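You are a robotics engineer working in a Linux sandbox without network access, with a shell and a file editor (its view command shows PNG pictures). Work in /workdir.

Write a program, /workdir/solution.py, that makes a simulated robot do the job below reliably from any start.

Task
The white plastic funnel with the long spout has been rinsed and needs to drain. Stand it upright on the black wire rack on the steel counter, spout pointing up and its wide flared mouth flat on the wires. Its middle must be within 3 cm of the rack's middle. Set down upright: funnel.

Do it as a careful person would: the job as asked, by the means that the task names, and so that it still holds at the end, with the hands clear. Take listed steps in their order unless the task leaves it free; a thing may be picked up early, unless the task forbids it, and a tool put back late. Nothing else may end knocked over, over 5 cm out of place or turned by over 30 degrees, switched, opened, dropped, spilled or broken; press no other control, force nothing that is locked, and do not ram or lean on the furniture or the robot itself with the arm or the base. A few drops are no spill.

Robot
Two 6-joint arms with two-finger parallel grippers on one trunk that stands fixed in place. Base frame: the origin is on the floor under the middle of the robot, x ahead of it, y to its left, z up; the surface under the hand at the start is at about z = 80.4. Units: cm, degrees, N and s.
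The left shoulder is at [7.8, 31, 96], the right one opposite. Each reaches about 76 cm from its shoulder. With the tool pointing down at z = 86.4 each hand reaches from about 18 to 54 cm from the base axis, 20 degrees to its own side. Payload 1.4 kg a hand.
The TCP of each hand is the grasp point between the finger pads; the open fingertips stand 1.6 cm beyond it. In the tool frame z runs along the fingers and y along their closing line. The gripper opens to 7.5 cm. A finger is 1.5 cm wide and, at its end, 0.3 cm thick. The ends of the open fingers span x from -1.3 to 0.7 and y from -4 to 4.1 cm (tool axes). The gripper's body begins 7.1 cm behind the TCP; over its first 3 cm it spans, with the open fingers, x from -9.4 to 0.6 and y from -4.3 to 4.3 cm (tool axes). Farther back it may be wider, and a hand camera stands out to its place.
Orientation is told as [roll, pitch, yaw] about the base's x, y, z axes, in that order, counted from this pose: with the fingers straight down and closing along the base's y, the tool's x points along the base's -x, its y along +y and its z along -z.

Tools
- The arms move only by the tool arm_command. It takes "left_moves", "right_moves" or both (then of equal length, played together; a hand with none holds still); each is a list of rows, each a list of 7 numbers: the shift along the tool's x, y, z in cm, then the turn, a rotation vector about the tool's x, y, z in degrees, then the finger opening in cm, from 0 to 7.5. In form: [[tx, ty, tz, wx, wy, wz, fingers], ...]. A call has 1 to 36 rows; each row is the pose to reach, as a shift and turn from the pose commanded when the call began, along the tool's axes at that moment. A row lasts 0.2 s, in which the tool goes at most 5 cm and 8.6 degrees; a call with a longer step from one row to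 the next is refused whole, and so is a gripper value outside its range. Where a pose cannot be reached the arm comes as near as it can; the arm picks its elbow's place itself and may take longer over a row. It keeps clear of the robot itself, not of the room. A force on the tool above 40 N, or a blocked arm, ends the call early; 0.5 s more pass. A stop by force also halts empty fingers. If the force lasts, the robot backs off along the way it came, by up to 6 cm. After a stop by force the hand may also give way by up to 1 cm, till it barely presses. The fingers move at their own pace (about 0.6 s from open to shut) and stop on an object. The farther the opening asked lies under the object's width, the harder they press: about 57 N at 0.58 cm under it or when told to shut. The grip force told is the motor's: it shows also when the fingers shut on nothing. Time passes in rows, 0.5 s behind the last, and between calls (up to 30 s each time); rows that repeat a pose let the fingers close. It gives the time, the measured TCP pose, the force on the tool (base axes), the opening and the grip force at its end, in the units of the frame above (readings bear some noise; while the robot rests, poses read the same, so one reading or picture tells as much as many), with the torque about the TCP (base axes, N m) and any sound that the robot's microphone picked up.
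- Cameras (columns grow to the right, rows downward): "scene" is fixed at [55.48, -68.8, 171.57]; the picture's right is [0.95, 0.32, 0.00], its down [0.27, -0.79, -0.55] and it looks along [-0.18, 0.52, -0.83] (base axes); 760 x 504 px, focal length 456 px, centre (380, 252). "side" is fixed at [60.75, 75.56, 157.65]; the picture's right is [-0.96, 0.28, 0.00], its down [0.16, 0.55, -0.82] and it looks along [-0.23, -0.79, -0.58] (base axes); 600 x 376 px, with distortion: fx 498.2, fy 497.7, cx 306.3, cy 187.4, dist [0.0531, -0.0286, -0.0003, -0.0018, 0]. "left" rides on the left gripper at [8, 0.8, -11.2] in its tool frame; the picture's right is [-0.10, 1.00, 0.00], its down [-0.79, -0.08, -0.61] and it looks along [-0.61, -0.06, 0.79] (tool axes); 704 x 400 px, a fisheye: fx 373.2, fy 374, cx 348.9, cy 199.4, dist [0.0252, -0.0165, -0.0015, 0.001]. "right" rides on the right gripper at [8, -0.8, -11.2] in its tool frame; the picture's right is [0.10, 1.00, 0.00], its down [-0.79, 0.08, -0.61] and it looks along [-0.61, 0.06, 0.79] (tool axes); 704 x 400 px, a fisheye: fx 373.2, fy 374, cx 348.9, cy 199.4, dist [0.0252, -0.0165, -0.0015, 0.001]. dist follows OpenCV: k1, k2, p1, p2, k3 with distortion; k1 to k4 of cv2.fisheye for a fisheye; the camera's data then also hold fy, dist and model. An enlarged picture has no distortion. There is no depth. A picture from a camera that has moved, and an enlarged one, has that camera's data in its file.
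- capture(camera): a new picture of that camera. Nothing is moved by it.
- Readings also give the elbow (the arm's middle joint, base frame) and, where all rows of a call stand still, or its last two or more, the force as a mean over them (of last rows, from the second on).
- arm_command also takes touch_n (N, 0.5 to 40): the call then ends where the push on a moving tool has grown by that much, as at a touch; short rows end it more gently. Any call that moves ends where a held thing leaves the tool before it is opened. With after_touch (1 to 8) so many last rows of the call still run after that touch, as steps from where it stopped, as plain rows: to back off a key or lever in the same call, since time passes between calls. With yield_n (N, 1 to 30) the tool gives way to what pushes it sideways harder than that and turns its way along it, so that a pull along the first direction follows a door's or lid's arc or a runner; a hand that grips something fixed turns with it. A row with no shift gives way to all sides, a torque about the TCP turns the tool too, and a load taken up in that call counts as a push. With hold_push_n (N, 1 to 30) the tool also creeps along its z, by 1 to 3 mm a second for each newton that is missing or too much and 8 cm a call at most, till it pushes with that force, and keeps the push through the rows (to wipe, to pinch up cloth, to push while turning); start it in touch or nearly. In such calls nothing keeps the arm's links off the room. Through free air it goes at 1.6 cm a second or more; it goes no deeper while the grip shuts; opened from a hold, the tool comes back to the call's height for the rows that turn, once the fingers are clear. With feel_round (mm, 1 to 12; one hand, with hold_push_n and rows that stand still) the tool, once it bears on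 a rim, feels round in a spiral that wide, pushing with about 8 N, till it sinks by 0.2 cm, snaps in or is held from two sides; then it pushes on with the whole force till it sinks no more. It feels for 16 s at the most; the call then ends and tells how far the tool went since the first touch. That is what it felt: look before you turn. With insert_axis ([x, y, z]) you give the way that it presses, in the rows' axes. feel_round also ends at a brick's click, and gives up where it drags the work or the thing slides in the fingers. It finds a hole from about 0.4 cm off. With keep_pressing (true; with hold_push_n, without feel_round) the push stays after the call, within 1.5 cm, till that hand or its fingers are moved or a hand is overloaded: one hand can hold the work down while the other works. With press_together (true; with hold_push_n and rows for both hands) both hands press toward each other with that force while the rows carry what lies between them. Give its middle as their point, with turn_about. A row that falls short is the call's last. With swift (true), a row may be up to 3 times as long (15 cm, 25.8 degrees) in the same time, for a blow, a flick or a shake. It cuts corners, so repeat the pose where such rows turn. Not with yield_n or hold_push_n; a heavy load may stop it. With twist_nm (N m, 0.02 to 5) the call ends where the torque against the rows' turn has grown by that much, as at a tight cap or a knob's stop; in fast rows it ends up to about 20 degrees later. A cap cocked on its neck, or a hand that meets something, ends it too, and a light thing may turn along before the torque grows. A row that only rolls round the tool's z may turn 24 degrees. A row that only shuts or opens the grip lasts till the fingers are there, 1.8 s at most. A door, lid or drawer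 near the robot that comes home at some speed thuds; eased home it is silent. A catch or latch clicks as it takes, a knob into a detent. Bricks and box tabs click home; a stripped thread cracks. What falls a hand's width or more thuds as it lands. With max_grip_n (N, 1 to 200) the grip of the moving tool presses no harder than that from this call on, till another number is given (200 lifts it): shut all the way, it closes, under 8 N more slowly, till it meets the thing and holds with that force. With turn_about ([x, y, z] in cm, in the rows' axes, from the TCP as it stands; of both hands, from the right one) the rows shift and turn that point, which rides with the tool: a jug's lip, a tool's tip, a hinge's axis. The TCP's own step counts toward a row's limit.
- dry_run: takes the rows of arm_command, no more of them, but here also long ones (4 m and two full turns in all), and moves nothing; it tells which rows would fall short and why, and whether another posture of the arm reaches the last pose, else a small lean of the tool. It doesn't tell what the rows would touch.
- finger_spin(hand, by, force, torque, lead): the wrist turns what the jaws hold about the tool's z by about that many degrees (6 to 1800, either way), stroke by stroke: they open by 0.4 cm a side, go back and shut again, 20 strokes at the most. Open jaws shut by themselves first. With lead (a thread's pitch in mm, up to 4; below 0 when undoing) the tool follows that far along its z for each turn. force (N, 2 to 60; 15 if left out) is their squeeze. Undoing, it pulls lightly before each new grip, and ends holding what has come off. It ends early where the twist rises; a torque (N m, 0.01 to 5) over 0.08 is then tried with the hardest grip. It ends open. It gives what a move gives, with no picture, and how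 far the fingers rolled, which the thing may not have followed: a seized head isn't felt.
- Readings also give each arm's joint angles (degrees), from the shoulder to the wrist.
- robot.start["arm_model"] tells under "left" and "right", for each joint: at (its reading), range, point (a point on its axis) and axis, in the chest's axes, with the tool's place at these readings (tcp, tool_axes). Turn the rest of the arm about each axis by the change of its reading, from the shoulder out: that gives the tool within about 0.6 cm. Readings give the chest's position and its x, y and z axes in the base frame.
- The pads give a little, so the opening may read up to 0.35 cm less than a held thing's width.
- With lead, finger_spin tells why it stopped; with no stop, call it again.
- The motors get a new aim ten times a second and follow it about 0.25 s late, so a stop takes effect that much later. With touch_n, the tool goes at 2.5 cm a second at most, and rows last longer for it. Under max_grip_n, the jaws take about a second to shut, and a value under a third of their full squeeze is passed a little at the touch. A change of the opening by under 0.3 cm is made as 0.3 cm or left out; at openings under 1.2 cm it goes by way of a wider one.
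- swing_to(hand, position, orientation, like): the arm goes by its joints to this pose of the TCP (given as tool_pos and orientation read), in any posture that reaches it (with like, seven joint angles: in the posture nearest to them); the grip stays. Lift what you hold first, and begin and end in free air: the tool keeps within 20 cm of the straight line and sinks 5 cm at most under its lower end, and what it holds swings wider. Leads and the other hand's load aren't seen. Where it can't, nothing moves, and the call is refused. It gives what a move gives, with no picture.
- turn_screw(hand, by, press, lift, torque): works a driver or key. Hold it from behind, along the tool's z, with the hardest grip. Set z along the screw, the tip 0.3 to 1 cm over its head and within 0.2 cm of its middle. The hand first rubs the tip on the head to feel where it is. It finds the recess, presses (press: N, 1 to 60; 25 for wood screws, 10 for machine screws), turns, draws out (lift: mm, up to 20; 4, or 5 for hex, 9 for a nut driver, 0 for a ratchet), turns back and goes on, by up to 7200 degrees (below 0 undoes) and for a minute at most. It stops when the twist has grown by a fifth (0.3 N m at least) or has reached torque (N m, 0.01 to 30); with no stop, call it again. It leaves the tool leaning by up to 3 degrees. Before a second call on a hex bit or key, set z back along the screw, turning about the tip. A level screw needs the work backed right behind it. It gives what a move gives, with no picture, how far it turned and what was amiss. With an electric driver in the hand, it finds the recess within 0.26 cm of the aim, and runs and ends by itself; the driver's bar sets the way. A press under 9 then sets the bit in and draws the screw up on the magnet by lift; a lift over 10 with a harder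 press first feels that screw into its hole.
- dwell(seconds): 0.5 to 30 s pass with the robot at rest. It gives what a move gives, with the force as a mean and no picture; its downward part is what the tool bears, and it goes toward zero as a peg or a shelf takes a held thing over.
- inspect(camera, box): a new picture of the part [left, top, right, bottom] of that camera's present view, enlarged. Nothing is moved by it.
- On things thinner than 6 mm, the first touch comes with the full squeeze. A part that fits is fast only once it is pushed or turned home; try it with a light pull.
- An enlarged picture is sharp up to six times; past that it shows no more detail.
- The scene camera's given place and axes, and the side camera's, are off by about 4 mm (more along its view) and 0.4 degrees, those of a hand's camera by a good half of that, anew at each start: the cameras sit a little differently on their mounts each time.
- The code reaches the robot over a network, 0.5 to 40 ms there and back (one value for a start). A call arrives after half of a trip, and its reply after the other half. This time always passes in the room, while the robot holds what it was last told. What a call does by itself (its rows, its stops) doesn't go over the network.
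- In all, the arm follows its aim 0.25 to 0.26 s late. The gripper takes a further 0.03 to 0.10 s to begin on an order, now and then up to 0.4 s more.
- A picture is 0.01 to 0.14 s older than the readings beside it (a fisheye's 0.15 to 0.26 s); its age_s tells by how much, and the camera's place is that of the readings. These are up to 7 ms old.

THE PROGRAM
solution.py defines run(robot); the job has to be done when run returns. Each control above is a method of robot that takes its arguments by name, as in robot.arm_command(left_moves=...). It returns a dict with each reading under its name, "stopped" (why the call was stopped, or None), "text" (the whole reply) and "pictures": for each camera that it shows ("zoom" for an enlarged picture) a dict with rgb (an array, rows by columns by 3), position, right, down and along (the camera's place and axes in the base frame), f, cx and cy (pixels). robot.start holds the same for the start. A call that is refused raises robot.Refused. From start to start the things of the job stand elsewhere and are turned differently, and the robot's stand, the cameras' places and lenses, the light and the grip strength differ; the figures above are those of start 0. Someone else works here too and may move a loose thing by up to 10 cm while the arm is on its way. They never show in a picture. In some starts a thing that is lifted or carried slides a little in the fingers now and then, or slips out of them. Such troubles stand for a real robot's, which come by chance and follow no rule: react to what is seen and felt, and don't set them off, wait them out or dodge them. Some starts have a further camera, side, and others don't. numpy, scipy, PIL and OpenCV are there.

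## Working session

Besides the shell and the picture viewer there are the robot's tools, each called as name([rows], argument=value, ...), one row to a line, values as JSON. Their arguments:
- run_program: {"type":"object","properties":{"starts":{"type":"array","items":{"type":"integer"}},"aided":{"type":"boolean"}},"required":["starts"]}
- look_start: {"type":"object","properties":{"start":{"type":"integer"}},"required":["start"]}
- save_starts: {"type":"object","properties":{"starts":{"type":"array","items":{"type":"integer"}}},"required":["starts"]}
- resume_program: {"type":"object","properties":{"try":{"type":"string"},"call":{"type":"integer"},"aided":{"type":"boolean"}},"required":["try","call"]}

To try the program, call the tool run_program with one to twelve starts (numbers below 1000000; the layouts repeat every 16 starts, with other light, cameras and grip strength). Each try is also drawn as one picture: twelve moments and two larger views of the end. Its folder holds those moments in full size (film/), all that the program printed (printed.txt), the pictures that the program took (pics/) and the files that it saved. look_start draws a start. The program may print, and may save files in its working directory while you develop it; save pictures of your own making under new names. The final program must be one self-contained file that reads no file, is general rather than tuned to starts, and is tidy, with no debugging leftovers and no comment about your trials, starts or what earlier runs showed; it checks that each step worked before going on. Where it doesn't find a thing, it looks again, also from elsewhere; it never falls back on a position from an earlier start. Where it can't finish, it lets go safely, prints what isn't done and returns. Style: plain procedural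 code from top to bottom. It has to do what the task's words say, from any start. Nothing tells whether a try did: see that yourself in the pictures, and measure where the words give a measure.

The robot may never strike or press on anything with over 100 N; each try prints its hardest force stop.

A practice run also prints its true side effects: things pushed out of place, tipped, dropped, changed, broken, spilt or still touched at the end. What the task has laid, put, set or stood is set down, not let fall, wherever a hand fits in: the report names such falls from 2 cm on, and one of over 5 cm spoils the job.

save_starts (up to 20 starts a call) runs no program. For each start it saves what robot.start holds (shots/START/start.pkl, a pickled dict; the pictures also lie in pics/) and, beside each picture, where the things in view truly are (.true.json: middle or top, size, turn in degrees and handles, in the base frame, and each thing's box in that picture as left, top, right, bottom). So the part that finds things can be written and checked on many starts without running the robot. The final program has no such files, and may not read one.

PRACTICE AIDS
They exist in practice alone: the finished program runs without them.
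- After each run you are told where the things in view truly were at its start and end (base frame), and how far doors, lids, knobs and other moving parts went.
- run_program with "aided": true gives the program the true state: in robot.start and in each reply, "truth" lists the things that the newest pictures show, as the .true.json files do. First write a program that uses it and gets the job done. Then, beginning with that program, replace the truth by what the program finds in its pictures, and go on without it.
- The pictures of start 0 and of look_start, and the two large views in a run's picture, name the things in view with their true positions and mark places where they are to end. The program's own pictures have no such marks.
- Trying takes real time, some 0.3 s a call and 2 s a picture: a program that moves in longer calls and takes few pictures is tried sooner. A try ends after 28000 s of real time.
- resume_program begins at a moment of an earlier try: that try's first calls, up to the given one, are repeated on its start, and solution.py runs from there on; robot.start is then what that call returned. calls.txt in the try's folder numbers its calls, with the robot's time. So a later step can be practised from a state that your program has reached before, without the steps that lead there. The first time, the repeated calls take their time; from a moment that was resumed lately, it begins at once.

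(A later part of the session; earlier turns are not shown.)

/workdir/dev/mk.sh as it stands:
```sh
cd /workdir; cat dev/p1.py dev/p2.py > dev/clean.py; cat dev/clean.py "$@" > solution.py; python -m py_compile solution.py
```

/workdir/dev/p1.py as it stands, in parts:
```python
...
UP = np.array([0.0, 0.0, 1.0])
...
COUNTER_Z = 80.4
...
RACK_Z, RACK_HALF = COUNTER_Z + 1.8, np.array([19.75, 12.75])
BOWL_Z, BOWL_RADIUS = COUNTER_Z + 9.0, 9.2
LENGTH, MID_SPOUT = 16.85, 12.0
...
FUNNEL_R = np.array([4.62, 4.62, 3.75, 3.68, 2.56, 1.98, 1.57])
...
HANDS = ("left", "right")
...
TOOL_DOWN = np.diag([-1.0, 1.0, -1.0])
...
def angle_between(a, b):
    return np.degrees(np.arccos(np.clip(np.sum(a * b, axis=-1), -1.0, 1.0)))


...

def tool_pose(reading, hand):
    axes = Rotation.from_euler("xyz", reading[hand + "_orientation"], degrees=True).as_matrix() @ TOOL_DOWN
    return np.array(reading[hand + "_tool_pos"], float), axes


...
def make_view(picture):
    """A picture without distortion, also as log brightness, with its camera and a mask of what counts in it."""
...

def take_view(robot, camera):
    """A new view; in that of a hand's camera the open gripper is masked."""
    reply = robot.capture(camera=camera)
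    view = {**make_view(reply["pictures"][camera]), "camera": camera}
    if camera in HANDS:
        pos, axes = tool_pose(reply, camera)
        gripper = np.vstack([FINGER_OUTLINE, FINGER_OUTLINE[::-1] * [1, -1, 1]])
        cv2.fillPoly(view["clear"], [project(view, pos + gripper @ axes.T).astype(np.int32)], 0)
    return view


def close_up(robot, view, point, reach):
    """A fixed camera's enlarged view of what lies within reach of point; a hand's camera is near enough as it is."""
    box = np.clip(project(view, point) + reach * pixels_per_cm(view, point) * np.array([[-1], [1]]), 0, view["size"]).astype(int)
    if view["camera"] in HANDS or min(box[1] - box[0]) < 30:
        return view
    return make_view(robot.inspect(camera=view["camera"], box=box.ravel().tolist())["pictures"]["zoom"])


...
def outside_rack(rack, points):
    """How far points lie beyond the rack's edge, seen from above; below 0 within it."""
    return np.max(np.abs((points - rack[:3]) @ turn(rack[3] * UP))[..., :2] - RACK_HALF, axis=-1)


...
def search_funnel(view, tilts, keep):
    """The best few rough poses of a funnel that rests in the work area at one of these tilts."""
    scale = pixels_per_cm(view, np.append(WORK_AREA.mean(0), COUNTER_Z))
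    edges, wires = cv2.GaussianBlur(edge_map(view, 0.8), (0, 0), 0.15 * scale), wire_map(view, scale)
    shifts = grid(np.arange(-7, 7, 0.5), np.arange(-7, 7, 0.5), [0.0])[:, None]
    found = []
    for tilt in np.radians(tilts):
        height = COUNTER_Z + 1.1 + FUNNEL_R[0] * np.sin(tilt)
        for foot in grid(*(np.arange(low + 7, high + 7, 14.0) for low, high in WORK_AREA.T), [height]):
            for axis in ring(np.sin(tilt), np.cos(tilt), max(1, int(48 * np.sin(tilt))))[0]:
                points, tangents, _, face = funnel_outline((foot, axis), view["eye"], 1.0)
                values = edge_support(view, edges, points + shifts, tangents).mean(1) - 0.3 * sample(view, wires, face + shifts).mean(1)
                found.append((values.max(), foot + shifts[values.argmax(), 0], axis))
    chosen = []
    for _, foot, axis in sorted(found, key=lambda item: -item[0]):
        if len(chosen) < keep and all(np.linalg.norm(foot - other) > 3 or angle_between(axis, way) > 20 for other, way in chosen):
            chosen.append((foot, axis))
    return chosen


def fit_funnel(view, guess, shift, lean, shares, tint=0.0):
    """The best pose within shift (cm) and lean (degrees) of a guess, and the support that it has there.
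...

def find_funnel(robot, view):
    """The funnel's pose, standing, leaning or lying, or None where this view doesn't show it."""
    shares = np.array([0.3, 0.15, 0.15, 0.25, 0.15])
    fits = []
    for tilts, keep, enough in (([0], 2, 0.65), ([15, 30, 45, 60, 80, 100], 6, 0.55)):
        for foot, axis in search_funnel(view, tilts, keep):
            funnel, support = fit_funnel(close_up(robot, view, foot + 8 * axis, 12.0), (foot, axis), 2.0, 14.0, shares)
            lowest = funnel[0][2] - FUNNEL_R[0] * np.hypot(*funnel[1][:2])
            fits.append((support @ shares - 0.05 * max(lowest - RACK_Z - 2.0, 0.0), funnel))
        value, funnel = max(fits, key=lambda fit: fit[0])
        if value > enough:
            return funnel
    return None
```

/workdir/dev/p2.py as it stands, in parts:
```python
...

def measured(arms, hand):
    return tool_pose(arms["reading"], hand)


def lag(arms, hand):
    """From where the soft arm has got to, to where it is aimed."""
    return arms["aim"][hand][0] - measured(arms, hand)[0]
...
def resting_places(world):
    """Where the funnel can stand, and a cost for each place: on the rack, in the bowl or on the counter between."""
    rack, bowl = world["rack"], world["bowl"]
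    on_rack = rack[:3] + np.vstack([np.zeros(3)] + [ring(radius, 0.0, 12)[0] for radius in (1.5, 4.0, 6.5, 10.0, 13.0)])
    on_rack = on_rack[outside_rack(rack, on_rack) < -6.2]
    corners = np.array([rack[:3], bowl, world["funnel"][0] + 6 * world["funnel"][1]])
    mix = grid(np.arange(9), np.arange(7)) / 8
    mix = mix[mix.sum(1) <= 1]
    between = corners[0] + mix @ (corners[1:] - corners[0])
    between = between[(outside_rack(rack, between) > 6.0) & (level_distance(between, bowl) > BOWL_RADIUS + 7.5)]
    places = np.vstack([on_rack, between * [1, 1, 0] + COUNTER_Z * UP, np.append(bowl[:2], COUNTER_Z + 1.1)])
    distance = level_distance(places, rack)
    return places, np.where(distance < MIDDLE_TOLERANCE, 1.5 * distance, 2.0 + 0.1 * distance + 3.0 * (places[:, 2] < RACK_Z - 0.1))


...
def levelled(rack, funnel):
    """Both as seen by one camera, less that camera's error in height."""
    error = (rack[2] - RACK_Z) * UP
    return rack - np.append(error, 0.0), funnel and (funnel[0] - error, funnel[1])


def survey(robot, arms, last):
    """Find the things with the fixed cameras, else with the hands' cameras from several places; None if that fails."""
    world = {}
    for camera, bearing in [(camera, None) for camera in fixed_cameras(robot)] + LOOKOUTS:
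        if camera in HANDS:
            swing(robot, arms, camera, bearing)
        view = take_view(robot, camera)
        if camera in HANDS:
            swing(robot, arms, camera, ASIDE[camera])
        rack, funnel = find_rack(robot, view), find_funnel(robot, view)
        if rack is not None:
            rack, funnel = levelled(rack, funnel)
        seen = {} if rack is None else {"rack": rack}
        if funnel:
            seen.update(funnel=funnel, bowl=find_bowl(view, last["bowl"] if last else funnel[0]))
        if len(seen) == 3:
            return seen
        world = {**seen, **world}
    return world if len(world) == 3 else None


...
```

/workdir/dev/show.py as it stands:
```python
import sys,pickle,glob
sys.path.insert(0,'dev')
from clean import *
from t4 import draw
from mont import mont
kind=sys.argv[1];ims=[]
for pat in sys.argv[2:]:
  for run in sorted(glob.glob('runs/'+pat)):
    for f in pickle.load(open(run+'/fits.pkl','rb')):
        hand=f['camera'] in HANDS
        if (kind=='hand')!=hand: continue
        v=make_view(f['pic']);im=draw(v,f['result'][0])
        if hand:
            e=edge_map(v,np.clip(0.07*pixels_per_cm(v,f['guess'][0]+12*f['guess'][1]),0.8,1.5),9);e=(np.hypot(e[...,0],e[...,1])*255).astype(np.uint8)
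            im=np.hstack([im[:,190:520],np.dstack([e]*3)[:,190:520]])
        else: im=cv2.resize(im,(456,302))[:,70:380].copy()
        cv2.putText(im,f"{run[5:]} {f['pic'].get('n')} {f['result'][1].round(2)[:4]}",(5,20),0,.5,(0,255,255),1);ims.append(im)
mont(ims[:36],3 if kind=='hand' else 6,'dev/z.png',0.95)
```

run_program(starts=[32,33,34,35,36,37,38,39,40,41,42,43], aided=true)

```text
start 32: the program crashed; ended at 18 s after 11 calls; force stops 0; side effects: none; picture: runs/010_start32/film.png
truly, at the start (base frame, cm): stuffing funnel middle [47.0, 18.0, 90.0], turned -90.0 degrees; cooling rack middle [46.9, -26.4, 81.3], turned 73.0 degrees; steel mixing bowl middle [47.0, 18.0, 84.9], turned -90.0 degrees
truly, at the end (base frame, cm): stuffing funnel middle [47.0, 18.0, 90.0], turned -90.0 degrees; cooling rack middle [46.9, -26.4, 81.3], turned 73.0 degrees; steel mixing bowl middle [47.0, 18.0, 84.9], turned -90.0 degrees
Traceback (most recent call last):
  File "solution.py", line 830, in run
    real_run(prelude(robot))
    ~~~~~~~~^^^^^^^^^^^^^^^^
  File "solution.py", line 753, in run
    trouble = stand_funnel_on_rack(robot, arms)
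  File "solution.py", line 737, in stand_funnel_on_rack
    if not pick_up(robot, arms, world, hand, grip, pose, insist=unmoved):
           ~~~~~~~^^^^^^^^^^^^^^^^^^^^^^^^^^^^^^^^^^^^^^^^^^^^^^^^^^^^^^
  File "solution.py", line 794, in outer
    r = inner(*a, **k); after(r, *a, **k); return r
  File "solution.py", line 624, in pick_up
    seen, support = fit_funnel(take_view(robot, hand), funnel, reach, 9.0, shares, tint=0.55)
                               ~~~~~~~~~^^^^^^^^^^^^^
  File "solution.py", line 129, in take_view
    pos, axes = tool_pose(reply, camera)
                ~~~~~~~~~^^^^^^^^^^^^^^^
  File "solution.py", line 78, in tool_pose
    axes = Rotation.from_euler("xyz", reading[hand + "_orientation"], degrees=True).as_matrix() @ TOOL_DOWN
                                      ~~~~~~~^^^^^^^^^^^^^^^^^^^^^^^
KeyError: 'right_orientation'

start 33: the program crashed; ended at 16 s after 11 calls; force stops 0; side effects: none; picture: runs/010_start33/film.png
truly, at the start (base frame, cm): stuffing funnel middle [52.0, 23.0, 90.0], turned -90.0 degrees; cooling rack middle [42.0, -19.7, 81.3], turned -88.0 degrees; steel mixing bowl middle [52.0, 23.0, 84.9], turned -90.0 degrees
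truly, at the end (base frame, cm): stuffing funnel middle [52.0, 23.0, 90.0], turned -90.0 degrees; cooling rack middle [42.0, -19.7, 81.3], turned -88.0 degrees; steel mixing bowl middle [52.0, 23.0, 84.9], turned -90.0 degrees; plastic sheet middle [43.5, -62.5, 79.4], its own corners [[30.2, -46.0, 74.5], [32.9, -76.0, 71.5], [63.1, -78.3, 82.0], [65.9, -48.4, 81.1]], 64% lying open
Traceback (most recent call last):
  File "solution.py", line 830, in run
    real_run(prelude(robot))
    ~~~~~~~~^^^^^^^^^^^^^^^^
  File "solution.py", line 753, in run
    trouble = stand_funnel_on_rack(robot, arms)
  File "solution.py", line 737, in stand_funnel_on_rack
    if not pick_up(robot, arms, world, hand, grip, pose, insist=unmoved):
           ~~~~~~~^^^^^^^^^^^^^^^^^^^^^^^^^^^^^^^^^^^^^^^^^^^^^^^^^^^^^^
  File "solution.py", line 794, in outer
    r = inner(*a, **k); after(r, *a, **k); return r
  File "solution.py", line 624, in pick_up
    seen, support = fit_funnel(take_view(robot, hand), funnel, reach, 9.0, shares, tint=0.55)
                               ~~~~~~~~~^^^^^^^^^^^^^
  File "solution.py", line 129, in take_view
    pos, axes = tool_pose(reply, camera)
                ~~~~~~~~~^^^^^^^^^^^^^^^
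  File "solution.py", line 78, in tool_pose
    axes = Rotation.from_euler("xyz", reading[hand + "_orientation"], degrees=True).as_matrix() @ TOOL_DOWN
                                      ~~~~~~~^^^^^^^^^^^^^^^^^^^^^^^
KeyError: 'left_orientation'

start 34: the program crashed; ended at 15 s after 11 calls; force stops 0; side effects: none; picture: runs/010_start34/film.png
truly, at the start (base frame, cm): stuffing funnel middle [52.0, 28.0, 90.0], turned -90.0 degrees; cooling rack middle [53.0, -8.9, 81.3], turned -74.0 degrees; bench scraper middle [43.0, -47.8, 81.6], turned 176.0 degrees; plastic sheet middle [43.5, -57.5, 79.4], its own corners [[30.3, -41.0, 74.5], [32.7, -71.0, 71.4], [63.0, -73.4, 82.0], [65.9, -43.5, 81.1]], 64% lying open; steel mixing bowl middle [52.0, 28.0, 84.9], turned -90.0 degrees
truly, at the end (base frame, cm): stuffing funnel middle [52.0, 28.0, 90.0], turned -90.0 degrees; cooling rack middle [53.0, -8.9, 81.3], turned -74.0 degrees; steel mixing bowl middle [52.0, 28.0, 84.9], turned -90.0 degrees; bench scraper middle [43.0, -47.8, 81.6], turned 176.0 degrees; plastic sheet middle [43.5, -57.5, 79.4], its own corners [[30.3, -41.0, 74.5], [32.7, -71.0, 71.4], [63.0, -73.4, 82.0], [65.9, -43.5, 81.1]], 64% lying open
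Traceback (most recent call last):
  File "solution.py", line 830, in run
    real_run(prelude(robot))
    ~~~~~~~~^^^^^^^^^^^^^^^^
  File "solution.py", line 753, in run
    trouble = stand_funnel_on_rack(robot, arms)
  File "solution.py", line 737, in stand_funnel_on_rack
    if not pick_up(robot, arms, world, hand, grip, pose, insist=unmoved):
           ~~~~~~~^^^^^^^^^^^^^^^^^^^^^^^^^^^^^^^^^^^^^^^^^^^^^^^^^^^^^^
  File "solution.py", line 794, in outer
    r = inner(*a, **k); after(r, *a, **k); return r
  File "solution.py", line 624, in pick_up
    seen, support = fit_funnel(take_view(robot, hand), funnel, reach, 9.0, shares, tint=0.55)
                               ~~~~~~~~~^^^^^^^^^^^^^
  File "solution.py", line 129, in take_view
    pos, axes = tool_pose(reply, camera)
                ~~~~~~~~~^^^^^^^^^^^^^^^
  File "solution.py", line 78, in tool_pose
    axes = Rotation.from_euler("xyz", reading[hand + "_orientation"], degrees=True).as_matrix() @ TOOL_DOWN
                                      ~~~~~~~^^^^^^^^^^^^^^^^^^^^^^^
KeyError: 'left_orientation'

start 35: the program crashed; ended at 17 s after 11 calls; force stops 0; side effects: none; picture: runs/010_start35/film.png
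truly, at the start (base frame, cm): stuffing funnel middle [67.0, 8.0, 90.0], turned -90.0 degrees; cooling rack middle [66.0, -33.0, 81.3], turned 67.0 degrees
truly, at the end (base frame, cm): stuffing funnel middle [67.0, 8.0, 90.0], turned -90.0 degrees; cooling rack middle [66.0, -33.0, 81.3], turned 67.0 degrees; steel mixing bowl middle [67.0, 8.0, 84.9], turned -90.0 degrees
Traceback (most recent call last):
  File "solution.py", line 830, in run
    real_run(prelude(robot))
    ~~~~~~~~^^^^^^^^^^^^^^^^
  File "solution.py", line 753, in run
    trouble = stand_funnel_on_rack(robot, arms)
  File "solution.py", line 737, in stand_funnel_on_rack
    if not pick_up(robot, arms, world, hand, grip, pose, insist=unmoved):
           ~~~~~~~^^^^^^^^^^^^^^^^^^^^^^^^^^^^^^^^^^^^^^^^^^^^^^^^^^^^^^
  File "solution.py", line 794, in outer
    r = inner(*a, **k); after(r, *a, **k); return r
  File "solution.py", line 624, in pick_up
    seen, support = fit_funnel(take_view(robot, hand), funnel, reach, 9.0, shares, tint=0.55)
                               ~~~~~~~~~^^^^^^^^^^^^^
  File "solution.py", line 129, in take_view
    pos, axes = tool_pose(reply, camera)
                ~~~~~~~~~^^^^^^^^^^^^^^^
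  File "solution.py", line 78, in tool_pose
    axes = Rotation.from_euler("xyz", reading[hand + "_orientation"], degrees=True).as_matrix() @ TOOL_DOWN
                                      ~~~~~~~^^^^^^^^^^^^^^^^^^^^^^^
KeyError: 'right_orientation'

start 36: the program crashed; ended at 18 s after 11 calls; force stops 0; side effects: none; picture: runs/010_start36/film.png
truly, at the start (base frame, cm): stuffing funnel middle [52.0, 13.0, 90.0], turned -90.0 degrees; cooling rack middle [59.6, -26.0, 81.3], turned -105.0 degrees; steel mixing bowl middle [52.0, 13.0, 84.9], turned -90.0 degrees
truly, at the end (base frame, cm): stuffing funnel middle [52.0, 13.0, 90.0], turned -90.0 degrees; cooling rack middle [59.6, -26.0, 81.3], turned -105.0 degrees; steel mixing bowl middle [52.0, 13.0, 84.9], turned -90.0 degrees
Traceback (most recent call last):
  File "solution.py", line 830, in run
    real_run(prelude(robot))
    ~~~~~~~~^^^^^^^^^^^^^^^^
  File "solution.py", line 753, in run
    trouble = stand_funnel_on_rack(robot, arms)
  File "solution.py", line 737, in stand_funnel_on_rack
    if not pick_up(robot, arms, world, hand, grip, pose, insist=unmoved):
           ~~~~~~~^^^^^^^^^^^^^^^^^^^^^^^^^^^^^^^^^^^^^^^^^^^^^^^^^^^^^^
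  File "solution.py", line 794, in outer
    r = inner(*a, **k); after(r, *a, **k); return r
  File "solution.py", line 624, in pick_up
    seen, support = fit_funnel(take_view(robot, hand), funnel, reach, 9.0, shares, tint=0.55)
                               ~~~~~~~~~^^^^^^^^^^^^^
  File "solution.py", line 129, in take_view
    pos, axes = tool_pose(reply, camera)
                ~~~~~~~~~^^^^^^^^^^^^^^^
  File "solution.py", line 78, in tool_pose
    axes = Rotation.from_euler("xyz", reading[hand + "_orientation"], degrees=True).as_matrix() @ TOOL_DOWN
                                      ~~~~~~~^^^^^^^^^^^^^^^^^^^^^^^
KeyError: 'right_orientation'

start 37: the program crashed; ended at 19 s after 11 calls; force stops 0; side effects: none; picture: runs/010_start37/film.png
truly, at the start (base frame, cm): stuffing funnel middle [57.0, 23.0, 90.0], turned -90.0 degrees; cooling rack middle [62.0, -19.8, 81.3], turned 19.0 degrees; steel mixing bowl middle [57.0, 23.0, 84.9], turned -90.0 degrees
truly, at the end (base frame, cm): stuffing funnel middle [57.0, 23.0, 90.0], turned -90.0 degrees; cooling rack middle [62.0, -19.8, 81.3], turned 19.0 degrees; steel mixing bowl middle [57.0, 23.0, 84.9], turned -90.0 degrees
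Traceback (most recent call last):
  File "solution.py", line 830, in run
    real_run(prelude(robot))
    ~~~~~~~~^^^^^^^^^^^^^^^^
  File "solution.py", line 753, in run
    trouble = stand_funnel_on_rack(robot, arms)
  File "solution.py", line 737, in stand_funnel_on_rack
    if not pick_up(robot, arms, world, hand, grip, pose, insist=unmoved):
           ~~~~~~~^^^^^^^^^^^^^^^^^^^^^^^^^^^^^^^^^^^^^^^^^^^^^^^^^^^^^^
  File "solution.py", line 794, in outer
    r = inner(*a, **k); after(r, *a, **k); return r
  File "solution.py", line 624, in pick_up
    seen, support = fit_funnel(take_view(robot, hand), funnel, reach, 9.0, shares, tint=0.55)
                               ~~~~~~~~~^^^^^^^^^^^^^
  File "solution.py", line 129, in take_view
    pos, axes = tool_pose(reply, camera)
                ~~~~~~~~~^^^^^^^^^^^^^^^
  File "solution.py", line 78, in tool_pose
    axes = Rotation.from_euler("xyz", reading[hand + "_orientation"], degrees=True).as_matrix() @ TOOL_DOWN
                                      ~~~~~~~^^^^^^^^^^^^^^^^^^^^^^^
KeyError: 'right_orientation'

start 38: the program crashed; ended at 19 s after 11 calls; force stops 0; side effects: none; picture: runs/010_start38/film.png
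truly, at the start (base frame, cm): stuffing funnel middle [67.0, 13.0, 90.0], turned -90.0 degrees; cooling rack middle [60.4, -30.8, 81.3], turned 85.0 degrees
truly, at the end (base frame, cm): stuffing funnel middle [67.0, 13.0, 90.0], turned -90.0 degrees; cooling rack middle [60.4, -30.8, 81.3], turned 85.0 degrees; steel mixing bowl middle [67.0, 13.0, 84.9], turned -90.0 degrees
Traceback (most recent call last):
  File "solution.py", line 830, in run
    real_run(prelude(robot))
    ~~~~~~~~^^^^^^^^^^^^^^^^
  File "solution.py", line 753, in run
    trouble = stand_funnel_on_rack(robot, arms)
  File "solution.py", line 737, in stand_funnel_on_rack
    if not pick_up(robot, arms, world, hand, grip, pose, insist=unmoved):
           ~~~~~~~^^^^^^^^^^^^^^^^^^^^^^^^^^^^^^^^^^^^^^^^^^^^^^^^^^^^^^
  File "solution.py", line 794, in outer
    r = inner(*a, **k); after(r, *a, **k); return r
  File "solution.py", line 624, in pick_up
    seen, support = fit_funnel(take_view(robot, hand), funnel, reach, 9.0, shares, tint=0.55)
                               ~~~~~~~~~^^^^^^^^^^^^^
  File "solution.py", line 129, in take_view
    pos, axes = tool_pose(reply, camera)
                ~~~~~~~~~^^^^^^^^^^^^^^^
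  File "solution.py", line 78, in tool_pose
    axes = Rotation.from_euler("xyz", reading[hand + "_orientation"], degrees=True).as_matrix() @ TOOL_DOWN
                                      ~~~~~~~^^^^^^^^^^^^^^^^^^^^^^^
KeyError: 'right_orientation'

start 39: the program crashed; ended at 52 s after 17 calls; force stops 0; side effects: none; picture: runs/010_start39/film.png
truly, at the start (base frame, cm): stuffing funnel middle [47.0, 23.0, 90.0], turned -90.0 degrees; cooling rack middle [58.1, -18.3, 81.3], turned 137.0 degrees; steel mixing bowl middle [47.0, 23.0, 84.9], turned -90.0 degrees
truly, at the end (base frame, cm): stuffing funnel middle [47.0, 23.0, 90.0], turned -90.0 degrees; cooling rack middle [58.1, -18.3, 81.3], turned 137.0 degrees; steel mixing bowl middle [47.0, 23.0, 84.9], turned -90.0 degrees
Traceback (most recent call last):
  File "solution.py", line 830, in run
    real_run(prelude(robot))
    ~~~~~~~~^^^^^^^^^^^^^^^^
  File "solution.py", line 753, in run
    trouble = stand_funnel_on_rack(robot, arms)
  File "solution.py", line 737, in stand_funnel_on_rack
    if not pick_up(robot, arms, world, hand, grip, pose, insist=unmoved):
           ~~~~~~~^^^^^^^^^^^^^^^^^^^^^^^^^^^^^^^^^^^^^^^^^^^^^^^^^^^^^^
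  File "solution.py", line 794, in outer
    r = inner(*a, **k); after(r, *a, **k); return r
  File "solution.py", line 624, in pick_up
    seen, support = fit_funnel(take_view(robot, hand), funnel, reach, 9.0, shares, tint=0.55)
                               ~~~~~~~~~^^^^^^^^^^^^^
  File "solution.py", line 129, in take_view
    pos, axes = tool_pose(reply, camera)
                ~~~~~~~~~^^^^^^^^^^^^^^^
  File "solution.py", line 78, in tool_pose
    axes = Rotation.from_euler("xyz", reading[hand + "_orientation"], degrees=True).as_matrix() @ TOOL_DOWN
                                      ~~~~~~~^^^^^^^^^^^^^^^^^^^^^^^
KeyError: 'right_orientation'

start 40: the program crashed; ended at 17 s after 11 calls; force stops 0; side effects: none; picture: runs/010_start40/film.png
truly, at the start (base frame, cm): stuffing funnel middle [47.0, 13.0, 90.0], turned -90.0 degrees; cooling rack middle [40.1, -19.2, 81.3], turned 97.0 degrees; steel mixing bowl middle [47.0, 13.0, 84.9], turned -90.0 degrees
truly, at the end (base frame, cm): stuffing funnel middle [47.0, 13.0, 90.0], turned -90.0 degrees; cooling rack middle [40.1, -19.2, 81.3], turned 97.0 degrees; steel mixing bowl middle [47.0, 13.0, 84.9], turned -90.0 degrees; plastic sheet middle [38.6, -72.5, 79.3], its own corners [[25.3, -56.2, 74.4], [27.5, -86.0, 71.1], [58.0, -88.3, 82.0], [60.8, -58.4, 81.1]], 63% lying open; bench scraper middle [46.3, -62.8, 81.6], turned 175.0 degrees
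Traceback (most recent call last):
  File "solution.py", line 830, in run
    real_run(prelude(robot))
    ~~~~~~~~^^^^^^^^^^^^^^^^
  File "solution.py", line 753, in run
    trouble = stand_funnel_on_rack(robot, arms)
  File "solution.py", line 737, in stand_funnel_on_rack
    if not pick_up(robot, arms, world, hand, grip, pose, insist=unmoved):
           ~~~~~~~^^^^^^^^^^^^^^^^^^^^^^^^^^^^^^^^^^^^^^^^^^^^^^^^^^^^^^
  File "solution.py", line 794, in outer
    r = inner(*a, **k); after(r, *a, **k); return r
  File "solution.py", line 624, in pick_up
    seen, support = fit_funnel(take_view(robot, hand), funnel, reach, 9.0, shares, tint=0.55)
                               ~~~~~~~~~^^^^^^^^^^^^^
  File "solution.py", line 129, in take_view
    pos, axes = tool_pose(reply, camera)
                ~~~~~~~~~^^^^^^^^^^^^^^^
  File "solution.py", line 78, in tool_pose
    axes = Rotation.from_euler("xyz", reading[hand + "_orientation"], degrees=True).as_matrix() @ TOOL_DOWN
                                      ~~~~~~~^^^^^^^^^^^^^^^^^^^^^^^
KeyError: 'left_orientation'

start 41: the program crashed; ended at 15 s after 11 calls; force stops 0; side effects: none; picture: runs/010_start41/film.png
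truly, at the start (base frame, cm): stuffing funnel middle [52.0, 28.0, 90.0], turned -90.0 degrees; cooling rack middle [56.1, -10.1, 81.3], turned 150.0 degrees; steel mixing bowl middle [52.0, 28.0, 84.9], turned -90.0 degrees
truly, at the end (base frame, cm): stuffing funnel middle [52.0, 28.0, 90.0], turned -90.0 degrees; cooling rack middle [56.1, -10.1, 81.3], turned 150.0 degrees; steel mixing bowl middle [52.0, 28.0, 84.9], turned -90.0 degrees; plastic sheet middle [43.5, -57.5, 79.4], its own corners [[30.1, -41.0, 74.5], [32.9, -70.9, 71.5], [63.1, -73.3, 82.0], [65.9, -43.4, 81.1]], 64% lying open
Traceback (most recent call last):
  File "solution.py", line 830, in run
    real_run(prelude(robot))
    ~~~~~~~~^^^^^^^^^^^^^^^^
  File "solution.py", line 753, in run
    trouble = stand_funnel_on_rack(robot, arms)
  File "solution.py", line 737, in stand_funnel_on_rack
    if not pick_up(robot, arms, world, hand, grip, pose, insist=unmoved):
           ~~~~~~~^^^^^^^^^^^^^^^^^^^^^^^^^^^^^^^^^^^^^^^^^^^^^^^^^^^^^^
  File "solution.py", line 794, in outer
    r = inner(*a, **k); after(r, *a, **k); return r
  File "solution.py", line 624, in pick_up
    seen, support = fit_funnel(take_view(robot, hand), funnel, reach, 9.0, shares, tint=0.55)
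                               ~~~~~~~~~^^^^^^^^^^^^^
  File "solution.py", line 129, in take_view
    pos, axes = tool_pose(reply, camera)
                ~~~~~~~~~^^^^^^^^^^^^^^^
  File "solution.py", line 78, in tool_pose
    axes = Rotation.from_euler("xyz", reading[hand + "_orientation"], degrees=True).as_matrix() @ TOOL_DOWN
                                      ~~~~~~~^^^^^^^^^^^^^^^^^^^^^^^
KeyError: 'left_orientation'

start 42: the program crashed; ended at 15 s after 11 calls; force stops 0; side effects: none; picture: runs/010_start42/film.png
truly, at the start (base frame, cm): stuffing funnel middle [57.0, 28.0, 90.0], turned -90.0 degrees; cooling rack middle [62.0, -12.1, 81.3], turned -52.0 degrees; steel mixing bowl middle [57.0, 28.0, 84.9], turned -90.0 degrees
truly, at the end (base frame, cm): stuffing funnel middle [57.0, 28.0, 90.0], turned -90.0 degrees; cooling rack middle [62.0, -12.1, 81.3], turned -52.0 degrees; steel mixing bowl middle [57.0, 28.0, 84.9], turned -90.0 degrees
Traceback (most recent call last):
  File "solution.py", line 830, in run
    real_run(prelude(robot))
    ~~~~~~~~^^^^^^^^^^^^^^^^
  File "solution.py", line 753, in run
    trouble = stand_funnel_on_rack(robot, arms)
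  File "solution.py", line 737, in stand_funnel_on_rack
    if not pick_up(robot, arms, world, hand, grip, pose, insist=unmoved):
           ~~~~~~~^^^^^^^^^^^^^^^^^^^^^^^^^^^^^^^^^^^^^^^^^^^^^^^^^^^^^^
  File "solution.py", line 794, in outer
    r = inner(*a, **k); after(r, *a, **k); return r
  File "solution.py", line 624, in pick_up
    seen, support = fit_funnel(take_view(robot, hand), funnel, reach, 9.0, shares, tint=0.55)
                               ~~~~~~~~~^^^^^^^^^^^^^
  File "solution.py", line 129, in take_view
    pos, axes = tool_pose(reply, camera)
                ~~~~~~~~~^^^^^^^^^^^^^^^
  File "solution.py", line 78, in tool_pose
    axes = Rotation.from_euler("xyz", reading[hand + "_orientation"], degrees=True).as_matrix() @ TOOL_DOWN
                                      ~~~~~~~^^^^^^^^^^^^^^^^^^^^^^^
KeyError: 'left_orientation'

start 43: the program crashed; ended at 16 s after 11 calls; force stops 0; side effects: none; picture: runs/010_start43/film.png
truly, at the start (base frame, cm): stuffing funnel middle [62.0, 13.0, 90.0], turned -90.0 degrees; cooling rack middle [62.2, -25.8, 81.3], turned 98.0 degrees
truly, at the end (base frame, cm): stuffing funnel middle [62.0, 13.0, 90.0], turned -90.0 degrees; cooling rack middle [62.2, -25.8, 81.3], turned 98.0 degrees; steel mixing bowl middle [62.0, 13.0, 84.9], turned -90.0 degrees
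Traceback (most recent call last):
  File "solution.py", line 830, in run
    real_run(prelude(robot))
    ~~~~~~~~^^^^^^^^^^^^^^^^
  File "solution.py", line 753, in run
    trouble = stand_funnel_on_rack(robot, arms)
  File "solution.py", line 737, in stand_funnel_on_rack
    if not pick_up(robot, arms, world, hand, grip, pose, insist=unmoved):
           ~~~~~~~^^^^^^^^^^^^^^^^^^^^^^^^^^^^^^^^^^^^^^^^^^^^^^^^^^^^^^
  File "solution.py", line 794, in outer
    r = inner(*a, **k); after(r, *a, **k); return r
  File "solution.py", line 624, in pick_up
    seen, support = fit_funnel(take_view(robot, hand), funnel, reach, 9.0, shares, tint=0.55)
                               ~~~~~~~~~^^^^^^^^^^^^^
  File "solution.py", line 129, in take_view
    pos, axes = tool_pose(reply, camera)
                ~~~~~~~~~^^^^^^^^^^^^^^^
  File "solution.py", line 78, in tool_pose
    axes = Rotation.from_euler("xyz", reading[hand + "_orientation"], degrees=True).as_matrix() @ TOOL_DOWN
                                      ~~~~~~~^^^^^^^^^^^^^^^^^^^^^^^
KeyError: 'right_orientation'
```

```bash
cd /workdir
python - <<'E'
s=open('dev/p1.py').read()
s=s.replace('''def take_view(robot, camera):
    """A new view; in that of a hand's camera the open gripper is masked."""
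    reply = robot.capture(camera=camera)
    view = {**make_view(reply["pictures"][camera]), "camera": camera}
    if camera in HANDS:
        pos, axes = tool_pose(reply, camera)
''','''def take_view(robot, arms, camera):
    """A new view; in that of a hand's camera the open gripper is masked."""
    view = {**make_view(robot.capture(camera=camera)["pictures"][camera]), "camera": camera}
    if camera in HANDS:
        pos, axes = measured(arms, camera)
''')
s=s.replace('''def tool_pose(reading, hand):
    axes = Rotation.from_euler("xyz", reading[hand + "_orientation"], degrees=True).as_matrix() @ TOOL_DOWN
    return np.array(reading[hand + "_tool_pos"], float), axes
''','''def measured(arms, hand):
    """The tool's pose as last read: its place, and its axes as columns."""
    reading = arms["reading"]
    axes = Rotation.from_euler("xyz", reading[hand + "_orientation"], degrees=True).as_matrix() @ TOOL_DOWN
    return np.array(reading[hand + "_tool_pos"], float), axes
''')
open('dev/p1.py','w').write(s)
s=open('dev/p2.py').read()
s=s.replace('''def measured(arms, hand):
    return tool_pose(arms["reading"], hand)


''','')
s=s.replace('take_view(robot, ','take_view(robot, arms, ')
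open('dev/p2.py','w').write(s)
E
sh dev/mk.sh dev/wrap.py; cat runs/010_start39/log.txt; grep -h "fit 7" runs/010*/log.txt runs/009*/log.txt runs/008*/log.txt; python dev/show.py zoom 010_start39
```

```text
  10.2    rack 6 err [ 0.83 -0.1  -0.49] [0.92 0.79]
  10.2    fit 7 zoom moved [-0.21 -1.02 -1.55] lean 2 err [ 0.36 -1.42 -1.54] tilt 2/0 [0.58 0.66 0.49 0.92 0.49] 0.65
  10.2    fit 8 zoom moved [ 0.1  -0.07  1.08] lean 5 err [ 36.15 -75.78   1.09] tilt 5/0 [0.13 0.63 0.84 0.31 0.31] 0.38
  10.2    fit 9 zoom moved [0.09 0.84 1.27] lean 8 err [  1.75 -70.84   2.22] tilt 22/0 [0.23 0.48 0.11 0.67 0.11] 0.34
  10.2    fit 10 zoom moved [-0.23 -0.91 -0.91] lean 3 err [-12.99 -90.67  -3.25] tilt 82/0 [0.13 0.64 0.66 0.62 0.62] 0.48
  10.2    fit 11 zoom moved [-0.2  -0.53 -0.3 ] lean 8 err [-0.04 -3.02 -2.28] tilt 88/0 [0.33 0.63 0.56 0.97 0.56] 0.61
  10.2    fit 12 zoom moved [-0.3   0.94  1.69] lean 7 err [ 31.78 -53.41  -3.41] tilt 106/0 [0.45 0.07 0.06 0.24 0.06] 0.22
  10.2    fit 13 zoom moved [ 0.13  0.12 -3.05] lean 9 err [ 0.88 -0.28 -1.87] tilt 54/0 [0.28 0.79 0.55 0.55 0.55] 0.50
  10.2    fit 14 zoom moved [-0.57 -0.01 -0.06] lean 0 err [  4.1  -60.71  -0.3 ] tilt 60/0 [0.19 0.79 0.95 0.22 0.22] 0.41
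  10.2 SURVEY foot [47.51 21.82 80.45] axis [-0.02 -0.03  1.  ] rack [ 58.93 -18.4   82.2  136.96] bowl [47.51 22.82] off 41.82 true 42.77
  10.2 PLAN ('right', array([10.5, 22. ]), array([51., 52.,  5., 20.,  0.,  0.]))
   9.1    fit 7 zoom moved [ 0.55 -1.13  0.81] lean 0 err [0.58 0.37 0.81] tilt 0/0 [0.66 0.86 0.96 0.92 0.86] 0.83
   7.6    fit 7 zoom moved [-0.63 -1.38 -1.3 ] lean 1 err [-1.15 -0.86 -1.3 ] tilt 1/0 [0.77 0.71 0.56 0.98 0.56] 0.75
   8.2    fit 7 zoom moved [-0.21 -0.15 -0.37] lean 1 err [-0.74 -0.15 -0.37] tilt 1/0 [0.77 0.86 0.63 0.93 0.63] 0.78
   7.7    fit 7 zoom moved [ 0.23 -0.27 -0.55] lean 1 err [ 0.26 -0.73 -0.55] tilt 1/0 [0.73 0.98 0.63 0.93 0.63] 0.79
   9.0    fit 7 zoom moved [ 0.36 -1.62  1.09] lean 1 err [-0.13 -0.17  1.09] tilt 1/0 [0.44 0.77 0.98 0.91 0.77] 0.74
  10.1    fit 7 zoom moved [ 0.13 -0.47  0.45] lean 0 err [-0.39 -1.49  0.45] tilt 0/0 [0.37 0.86 1.   0.91 0.86] 0.74
   8.4    fit 7 zoom moved [ 0.29  0.17 -0.38] lean 0 err [-0.23  1.67 -0.38] tilt 0/0 [0.6  0.75 0.99 0.95 0.75] 0.79
  10.2    fit 7 zoom moved [-0.21 -1.02 -1.55] lean 2 err [ 0.36 -1.42 -1.54] tilt 2/0 [0.58 0.66 0.49 0.92 0.49] 0.65
   9.3    fit 7 zoom moved [ 0.19 -0.61  0.34] lean 1 err [0.19 1.43 0.34] tilt 1/0 [0.66 0.79 0.98 0.93 0.79] 0.81
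   7.8    fit 7 zoom moved [ 0.43 -0.24  0.19] lean 1 err [-1.11  0.27  0.19] tilt 1/0 [0.69 0.91 0.99 0.92 0.91] 0.86
   7.7    fit 7 zoom moved [-0.09 -0.47 -0.37] lean 1 err [-0.6  -0.94 -0.37] tilt 1/0 [0.81 0.94 0.7  0.93 0.7 ] 0.82
   7.2    fit 7 zoom moved [-0.01  0.21 -0.39] lean 1 err [ 0.48  0.18 -0.39] tilt 1/0 [0.75 0.89 0.98 0.93 0.89] 0.87
   7.6    fit 7 zoom moved [-0.1  -0.62 -0.43] lean 0 err [-0.11  0.9  -0.43] tilt 0/0 [0.83 0.67 0.67 0.89 0.67] 0.77
   7.4    fit 7 zoom moved [ 0.28 -0.01 -0.19] lean 1 err [ 0.26 -0.06 -0.19] tilt 1/0 [0.53 0.87 0.99 0.92 0.87] 0.80
   7.8    fit 7 zoom moved [-0.06  0.24  0.21] lean 0 err [-0.56  0.25  0.21] tilt 0/0 [0.54 0.95 0.71 0.93 0.71] 0.75
 133.7    fit 75 zoom moved [-0.08 -1.17 -0.14] lean 1 err [-0.68  0.36  0.51] tilt 1/1 [0.82 0.08 0.93 0.77 0.08] 0.79
  10.2    fit 7 zoom moved [ 0.14 -0.31  0.28] lean 1 err [0.64 1.65 0.28] tilt 1/0 [0.57 0.89 0.99 0.94 0.89] 0.82
   7.7    fit 7 zoom moved [ 0.13 -0.03  0.06] lean 0 err [ 0.12 -0.54  0.06] tilt 0/0 [0.66 0.82 0.99 0.94 0.82] 0.83
   8.9    fit 7 zoom moved [ 0.06  0.28 -0.19] lean 0 err [ 0.56  1.79 -0.19] tilt 0/0 [0.62 0.9  0.99 0.91 0.9 ] 0.83
   8.9    fit 7 zoom moved [ 0.45 -0.44 -0.63] lean 1 err [-0.05 -0.41 -0.63] tilt 1/0 [0.75 0.99 0.73 0.92 0.73] 0.82
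  10.1    fit 7 zoom moved [-0.2   0.05  0.22] lean 0 err [0.31 0.05 0.22] tilt 0/0 [0.81 0.84 0.98 0.92 0.84] 0.87
   9.3    fit 7 zoom moved [ 0.37 -0.87  0.59] lean 0 err [-1.15  0.11  0.59] tilt 0/0 [0.5  0.85 0.99 0.93 0.85] 0.79
   7.5    fit 7 zoom moved [ 0.27 -0.01 -0.19] lean 1 err [ 0.25 -0.05 -0.19] tilt 1/0 [0.53 0.86 0.99 0.92 0.86] 0.80
   8.2    fit 7 zoom moved [-0.52 -0.59  0.47] lean 0 err [-0.51  0.39  0.47] tilt 0/0 [0.45 0.94 0.99 0.93 0.93] 0.80
```

View /workdir/dev/z.png

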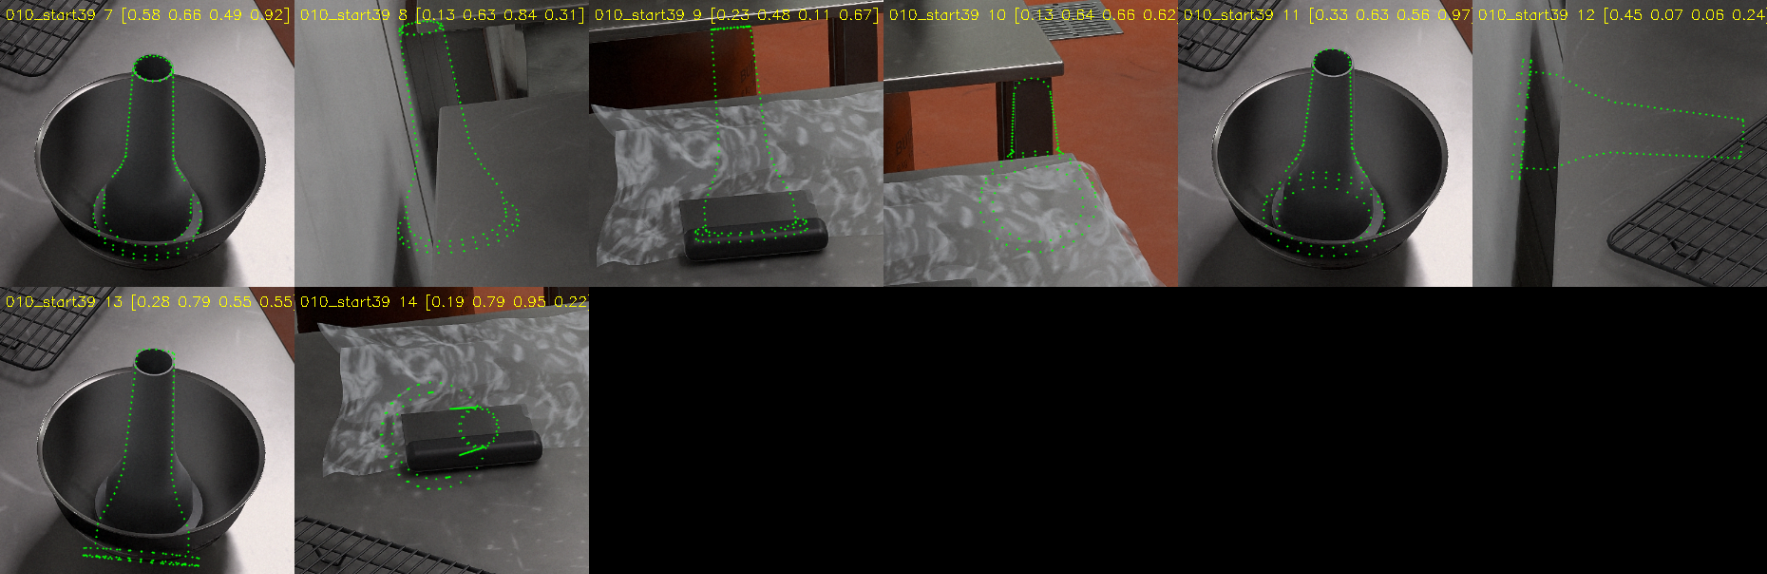

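```bash
cd /workdir
python - <<'E'
s=open('dev/p1.py').read()
old=s[s.index('def find_funnel('):]
new='''def find_funnel(robot, view):
    """The funnel's pose, standing, leaning or lying, or None where this view doesn't show it.

    Standing, it looks much like lying with its spout turned away; the whole ring of its tip tells the two apart.
    """
    shares = np.array([0.3, 0.15, 0.15, 0.25, 0.15])
    fits = []
    for tilts, keep, least_tip in (([0], 2, 0.8), ([15, 30, 45, 60, 80, 100], 6, 0.0)):
        for foot, axis in search_funnel(view, tilts, keep):
            funnel, support = fit_funnel(close_up(robot, view, foot + 8 * axis, 12.0), (foot, axis), 2.0, 14.0, shares)
            lowest = funnel[0][2] - FUNNEL_R[0] * np.hypot(*funnel[1][:2])
            fits.append((support @ shares - 0.05 * max(lowest - RACK_Z - 2.0, 0.0), support[3], funnel))
        value, tip, funnel = max(fits, key=lambda fit: fit[0])
        if value > 0.56 and tip > least_tip:
            return funnel
    return None
'''
s=s.replace(old,new)
open('dev/p1.py','w').write(s)
s=open('dev/p2.py').read()
s=s.replace('''def survey(''','''def grounded(funnel, rack, eye):
    """A standing funnel slid along the line of sight to the height of the rack or the bowl's floor; any other as it is."""
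    foot, axis = funnel
    rise = (RACK_Z if outside_rack(rack, foot) < 0 else BOWL_FLOOR) - foot[2]
    sight = foot + MID_SPOUT * axis - eye
    return (foot + sight * rise / sight[2], axis) if angle_between(axis, UP) < 6.0 and abs(rise) < 2.5 else funnel


def survey(''')
s=s.replace('''            rack, funnel = levelled(rack, funnel)
        seen''','''            rack, funnel = levelled(rack, funnel)
            funnel = funnel and grounded(funnel, rack, view["eye"])
        seen''')
s=s.replace('np.append(bowl[:2], COUNTER_Z + 1.1)','np.append(bowl[:2], BOWL_FLOOR)')
open('dev/p2.py','w').write(s)
s=open('dev/p1.py').read()
s=s.replace('BOWL_Z, BOWL_RADIUS = COUNTER_Z + 9.0, 9.2','BOWL_FLOOR, BOWL_Z, BOWL_RADIUS = COUNTER_Z + 1.1, COUNTER_Z + 9.0, 9.2')
s=s.replace('height = COUNTER_Z + 1.1 + FUNNEL_R','height = BOWL_FLOOR + FUNNEL_R')
open('dev/p1.py','w').write(s)
E
sh dev/mk.sh dev/wrap.py
```

```text
(no output)
```

run_program(starts=[39], aided=true)

```text
start 39: the program ran to its end; ended at 60 s after 38 calls; force stops 0; side effects: none; picture: runs/011_start39/film.png
truly, at the start (base frame, cm): stuffing funnel middle [47.0, 23.0, 90.0], turned -90.0 degrees; cooling rack middle [58.1, -18.3, 81.3], turned 137.0 degrees; steel mixing bowl middle [47.0, 23.0, 84.9], turned -90.0 degrees
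truly, at the end (base frame, cm): stuffing funnel middle [59.2, -17.8, 90.7], turned -127.0 degrees; cooling rack middle [58.1, -18.3, 81.3], turned 137.0 degrees; plastic sheet middle [38.5, -62.5, 79.4], its own corners [[25.4, -45.9, 74.5], [27.5, -76.1, 71.3], [58.0, -78.3, 82.1], [60.8, -48.3, 81.0]], 63% lying open
Done: the funnel stands on its mouth in the middle of the rack.
```

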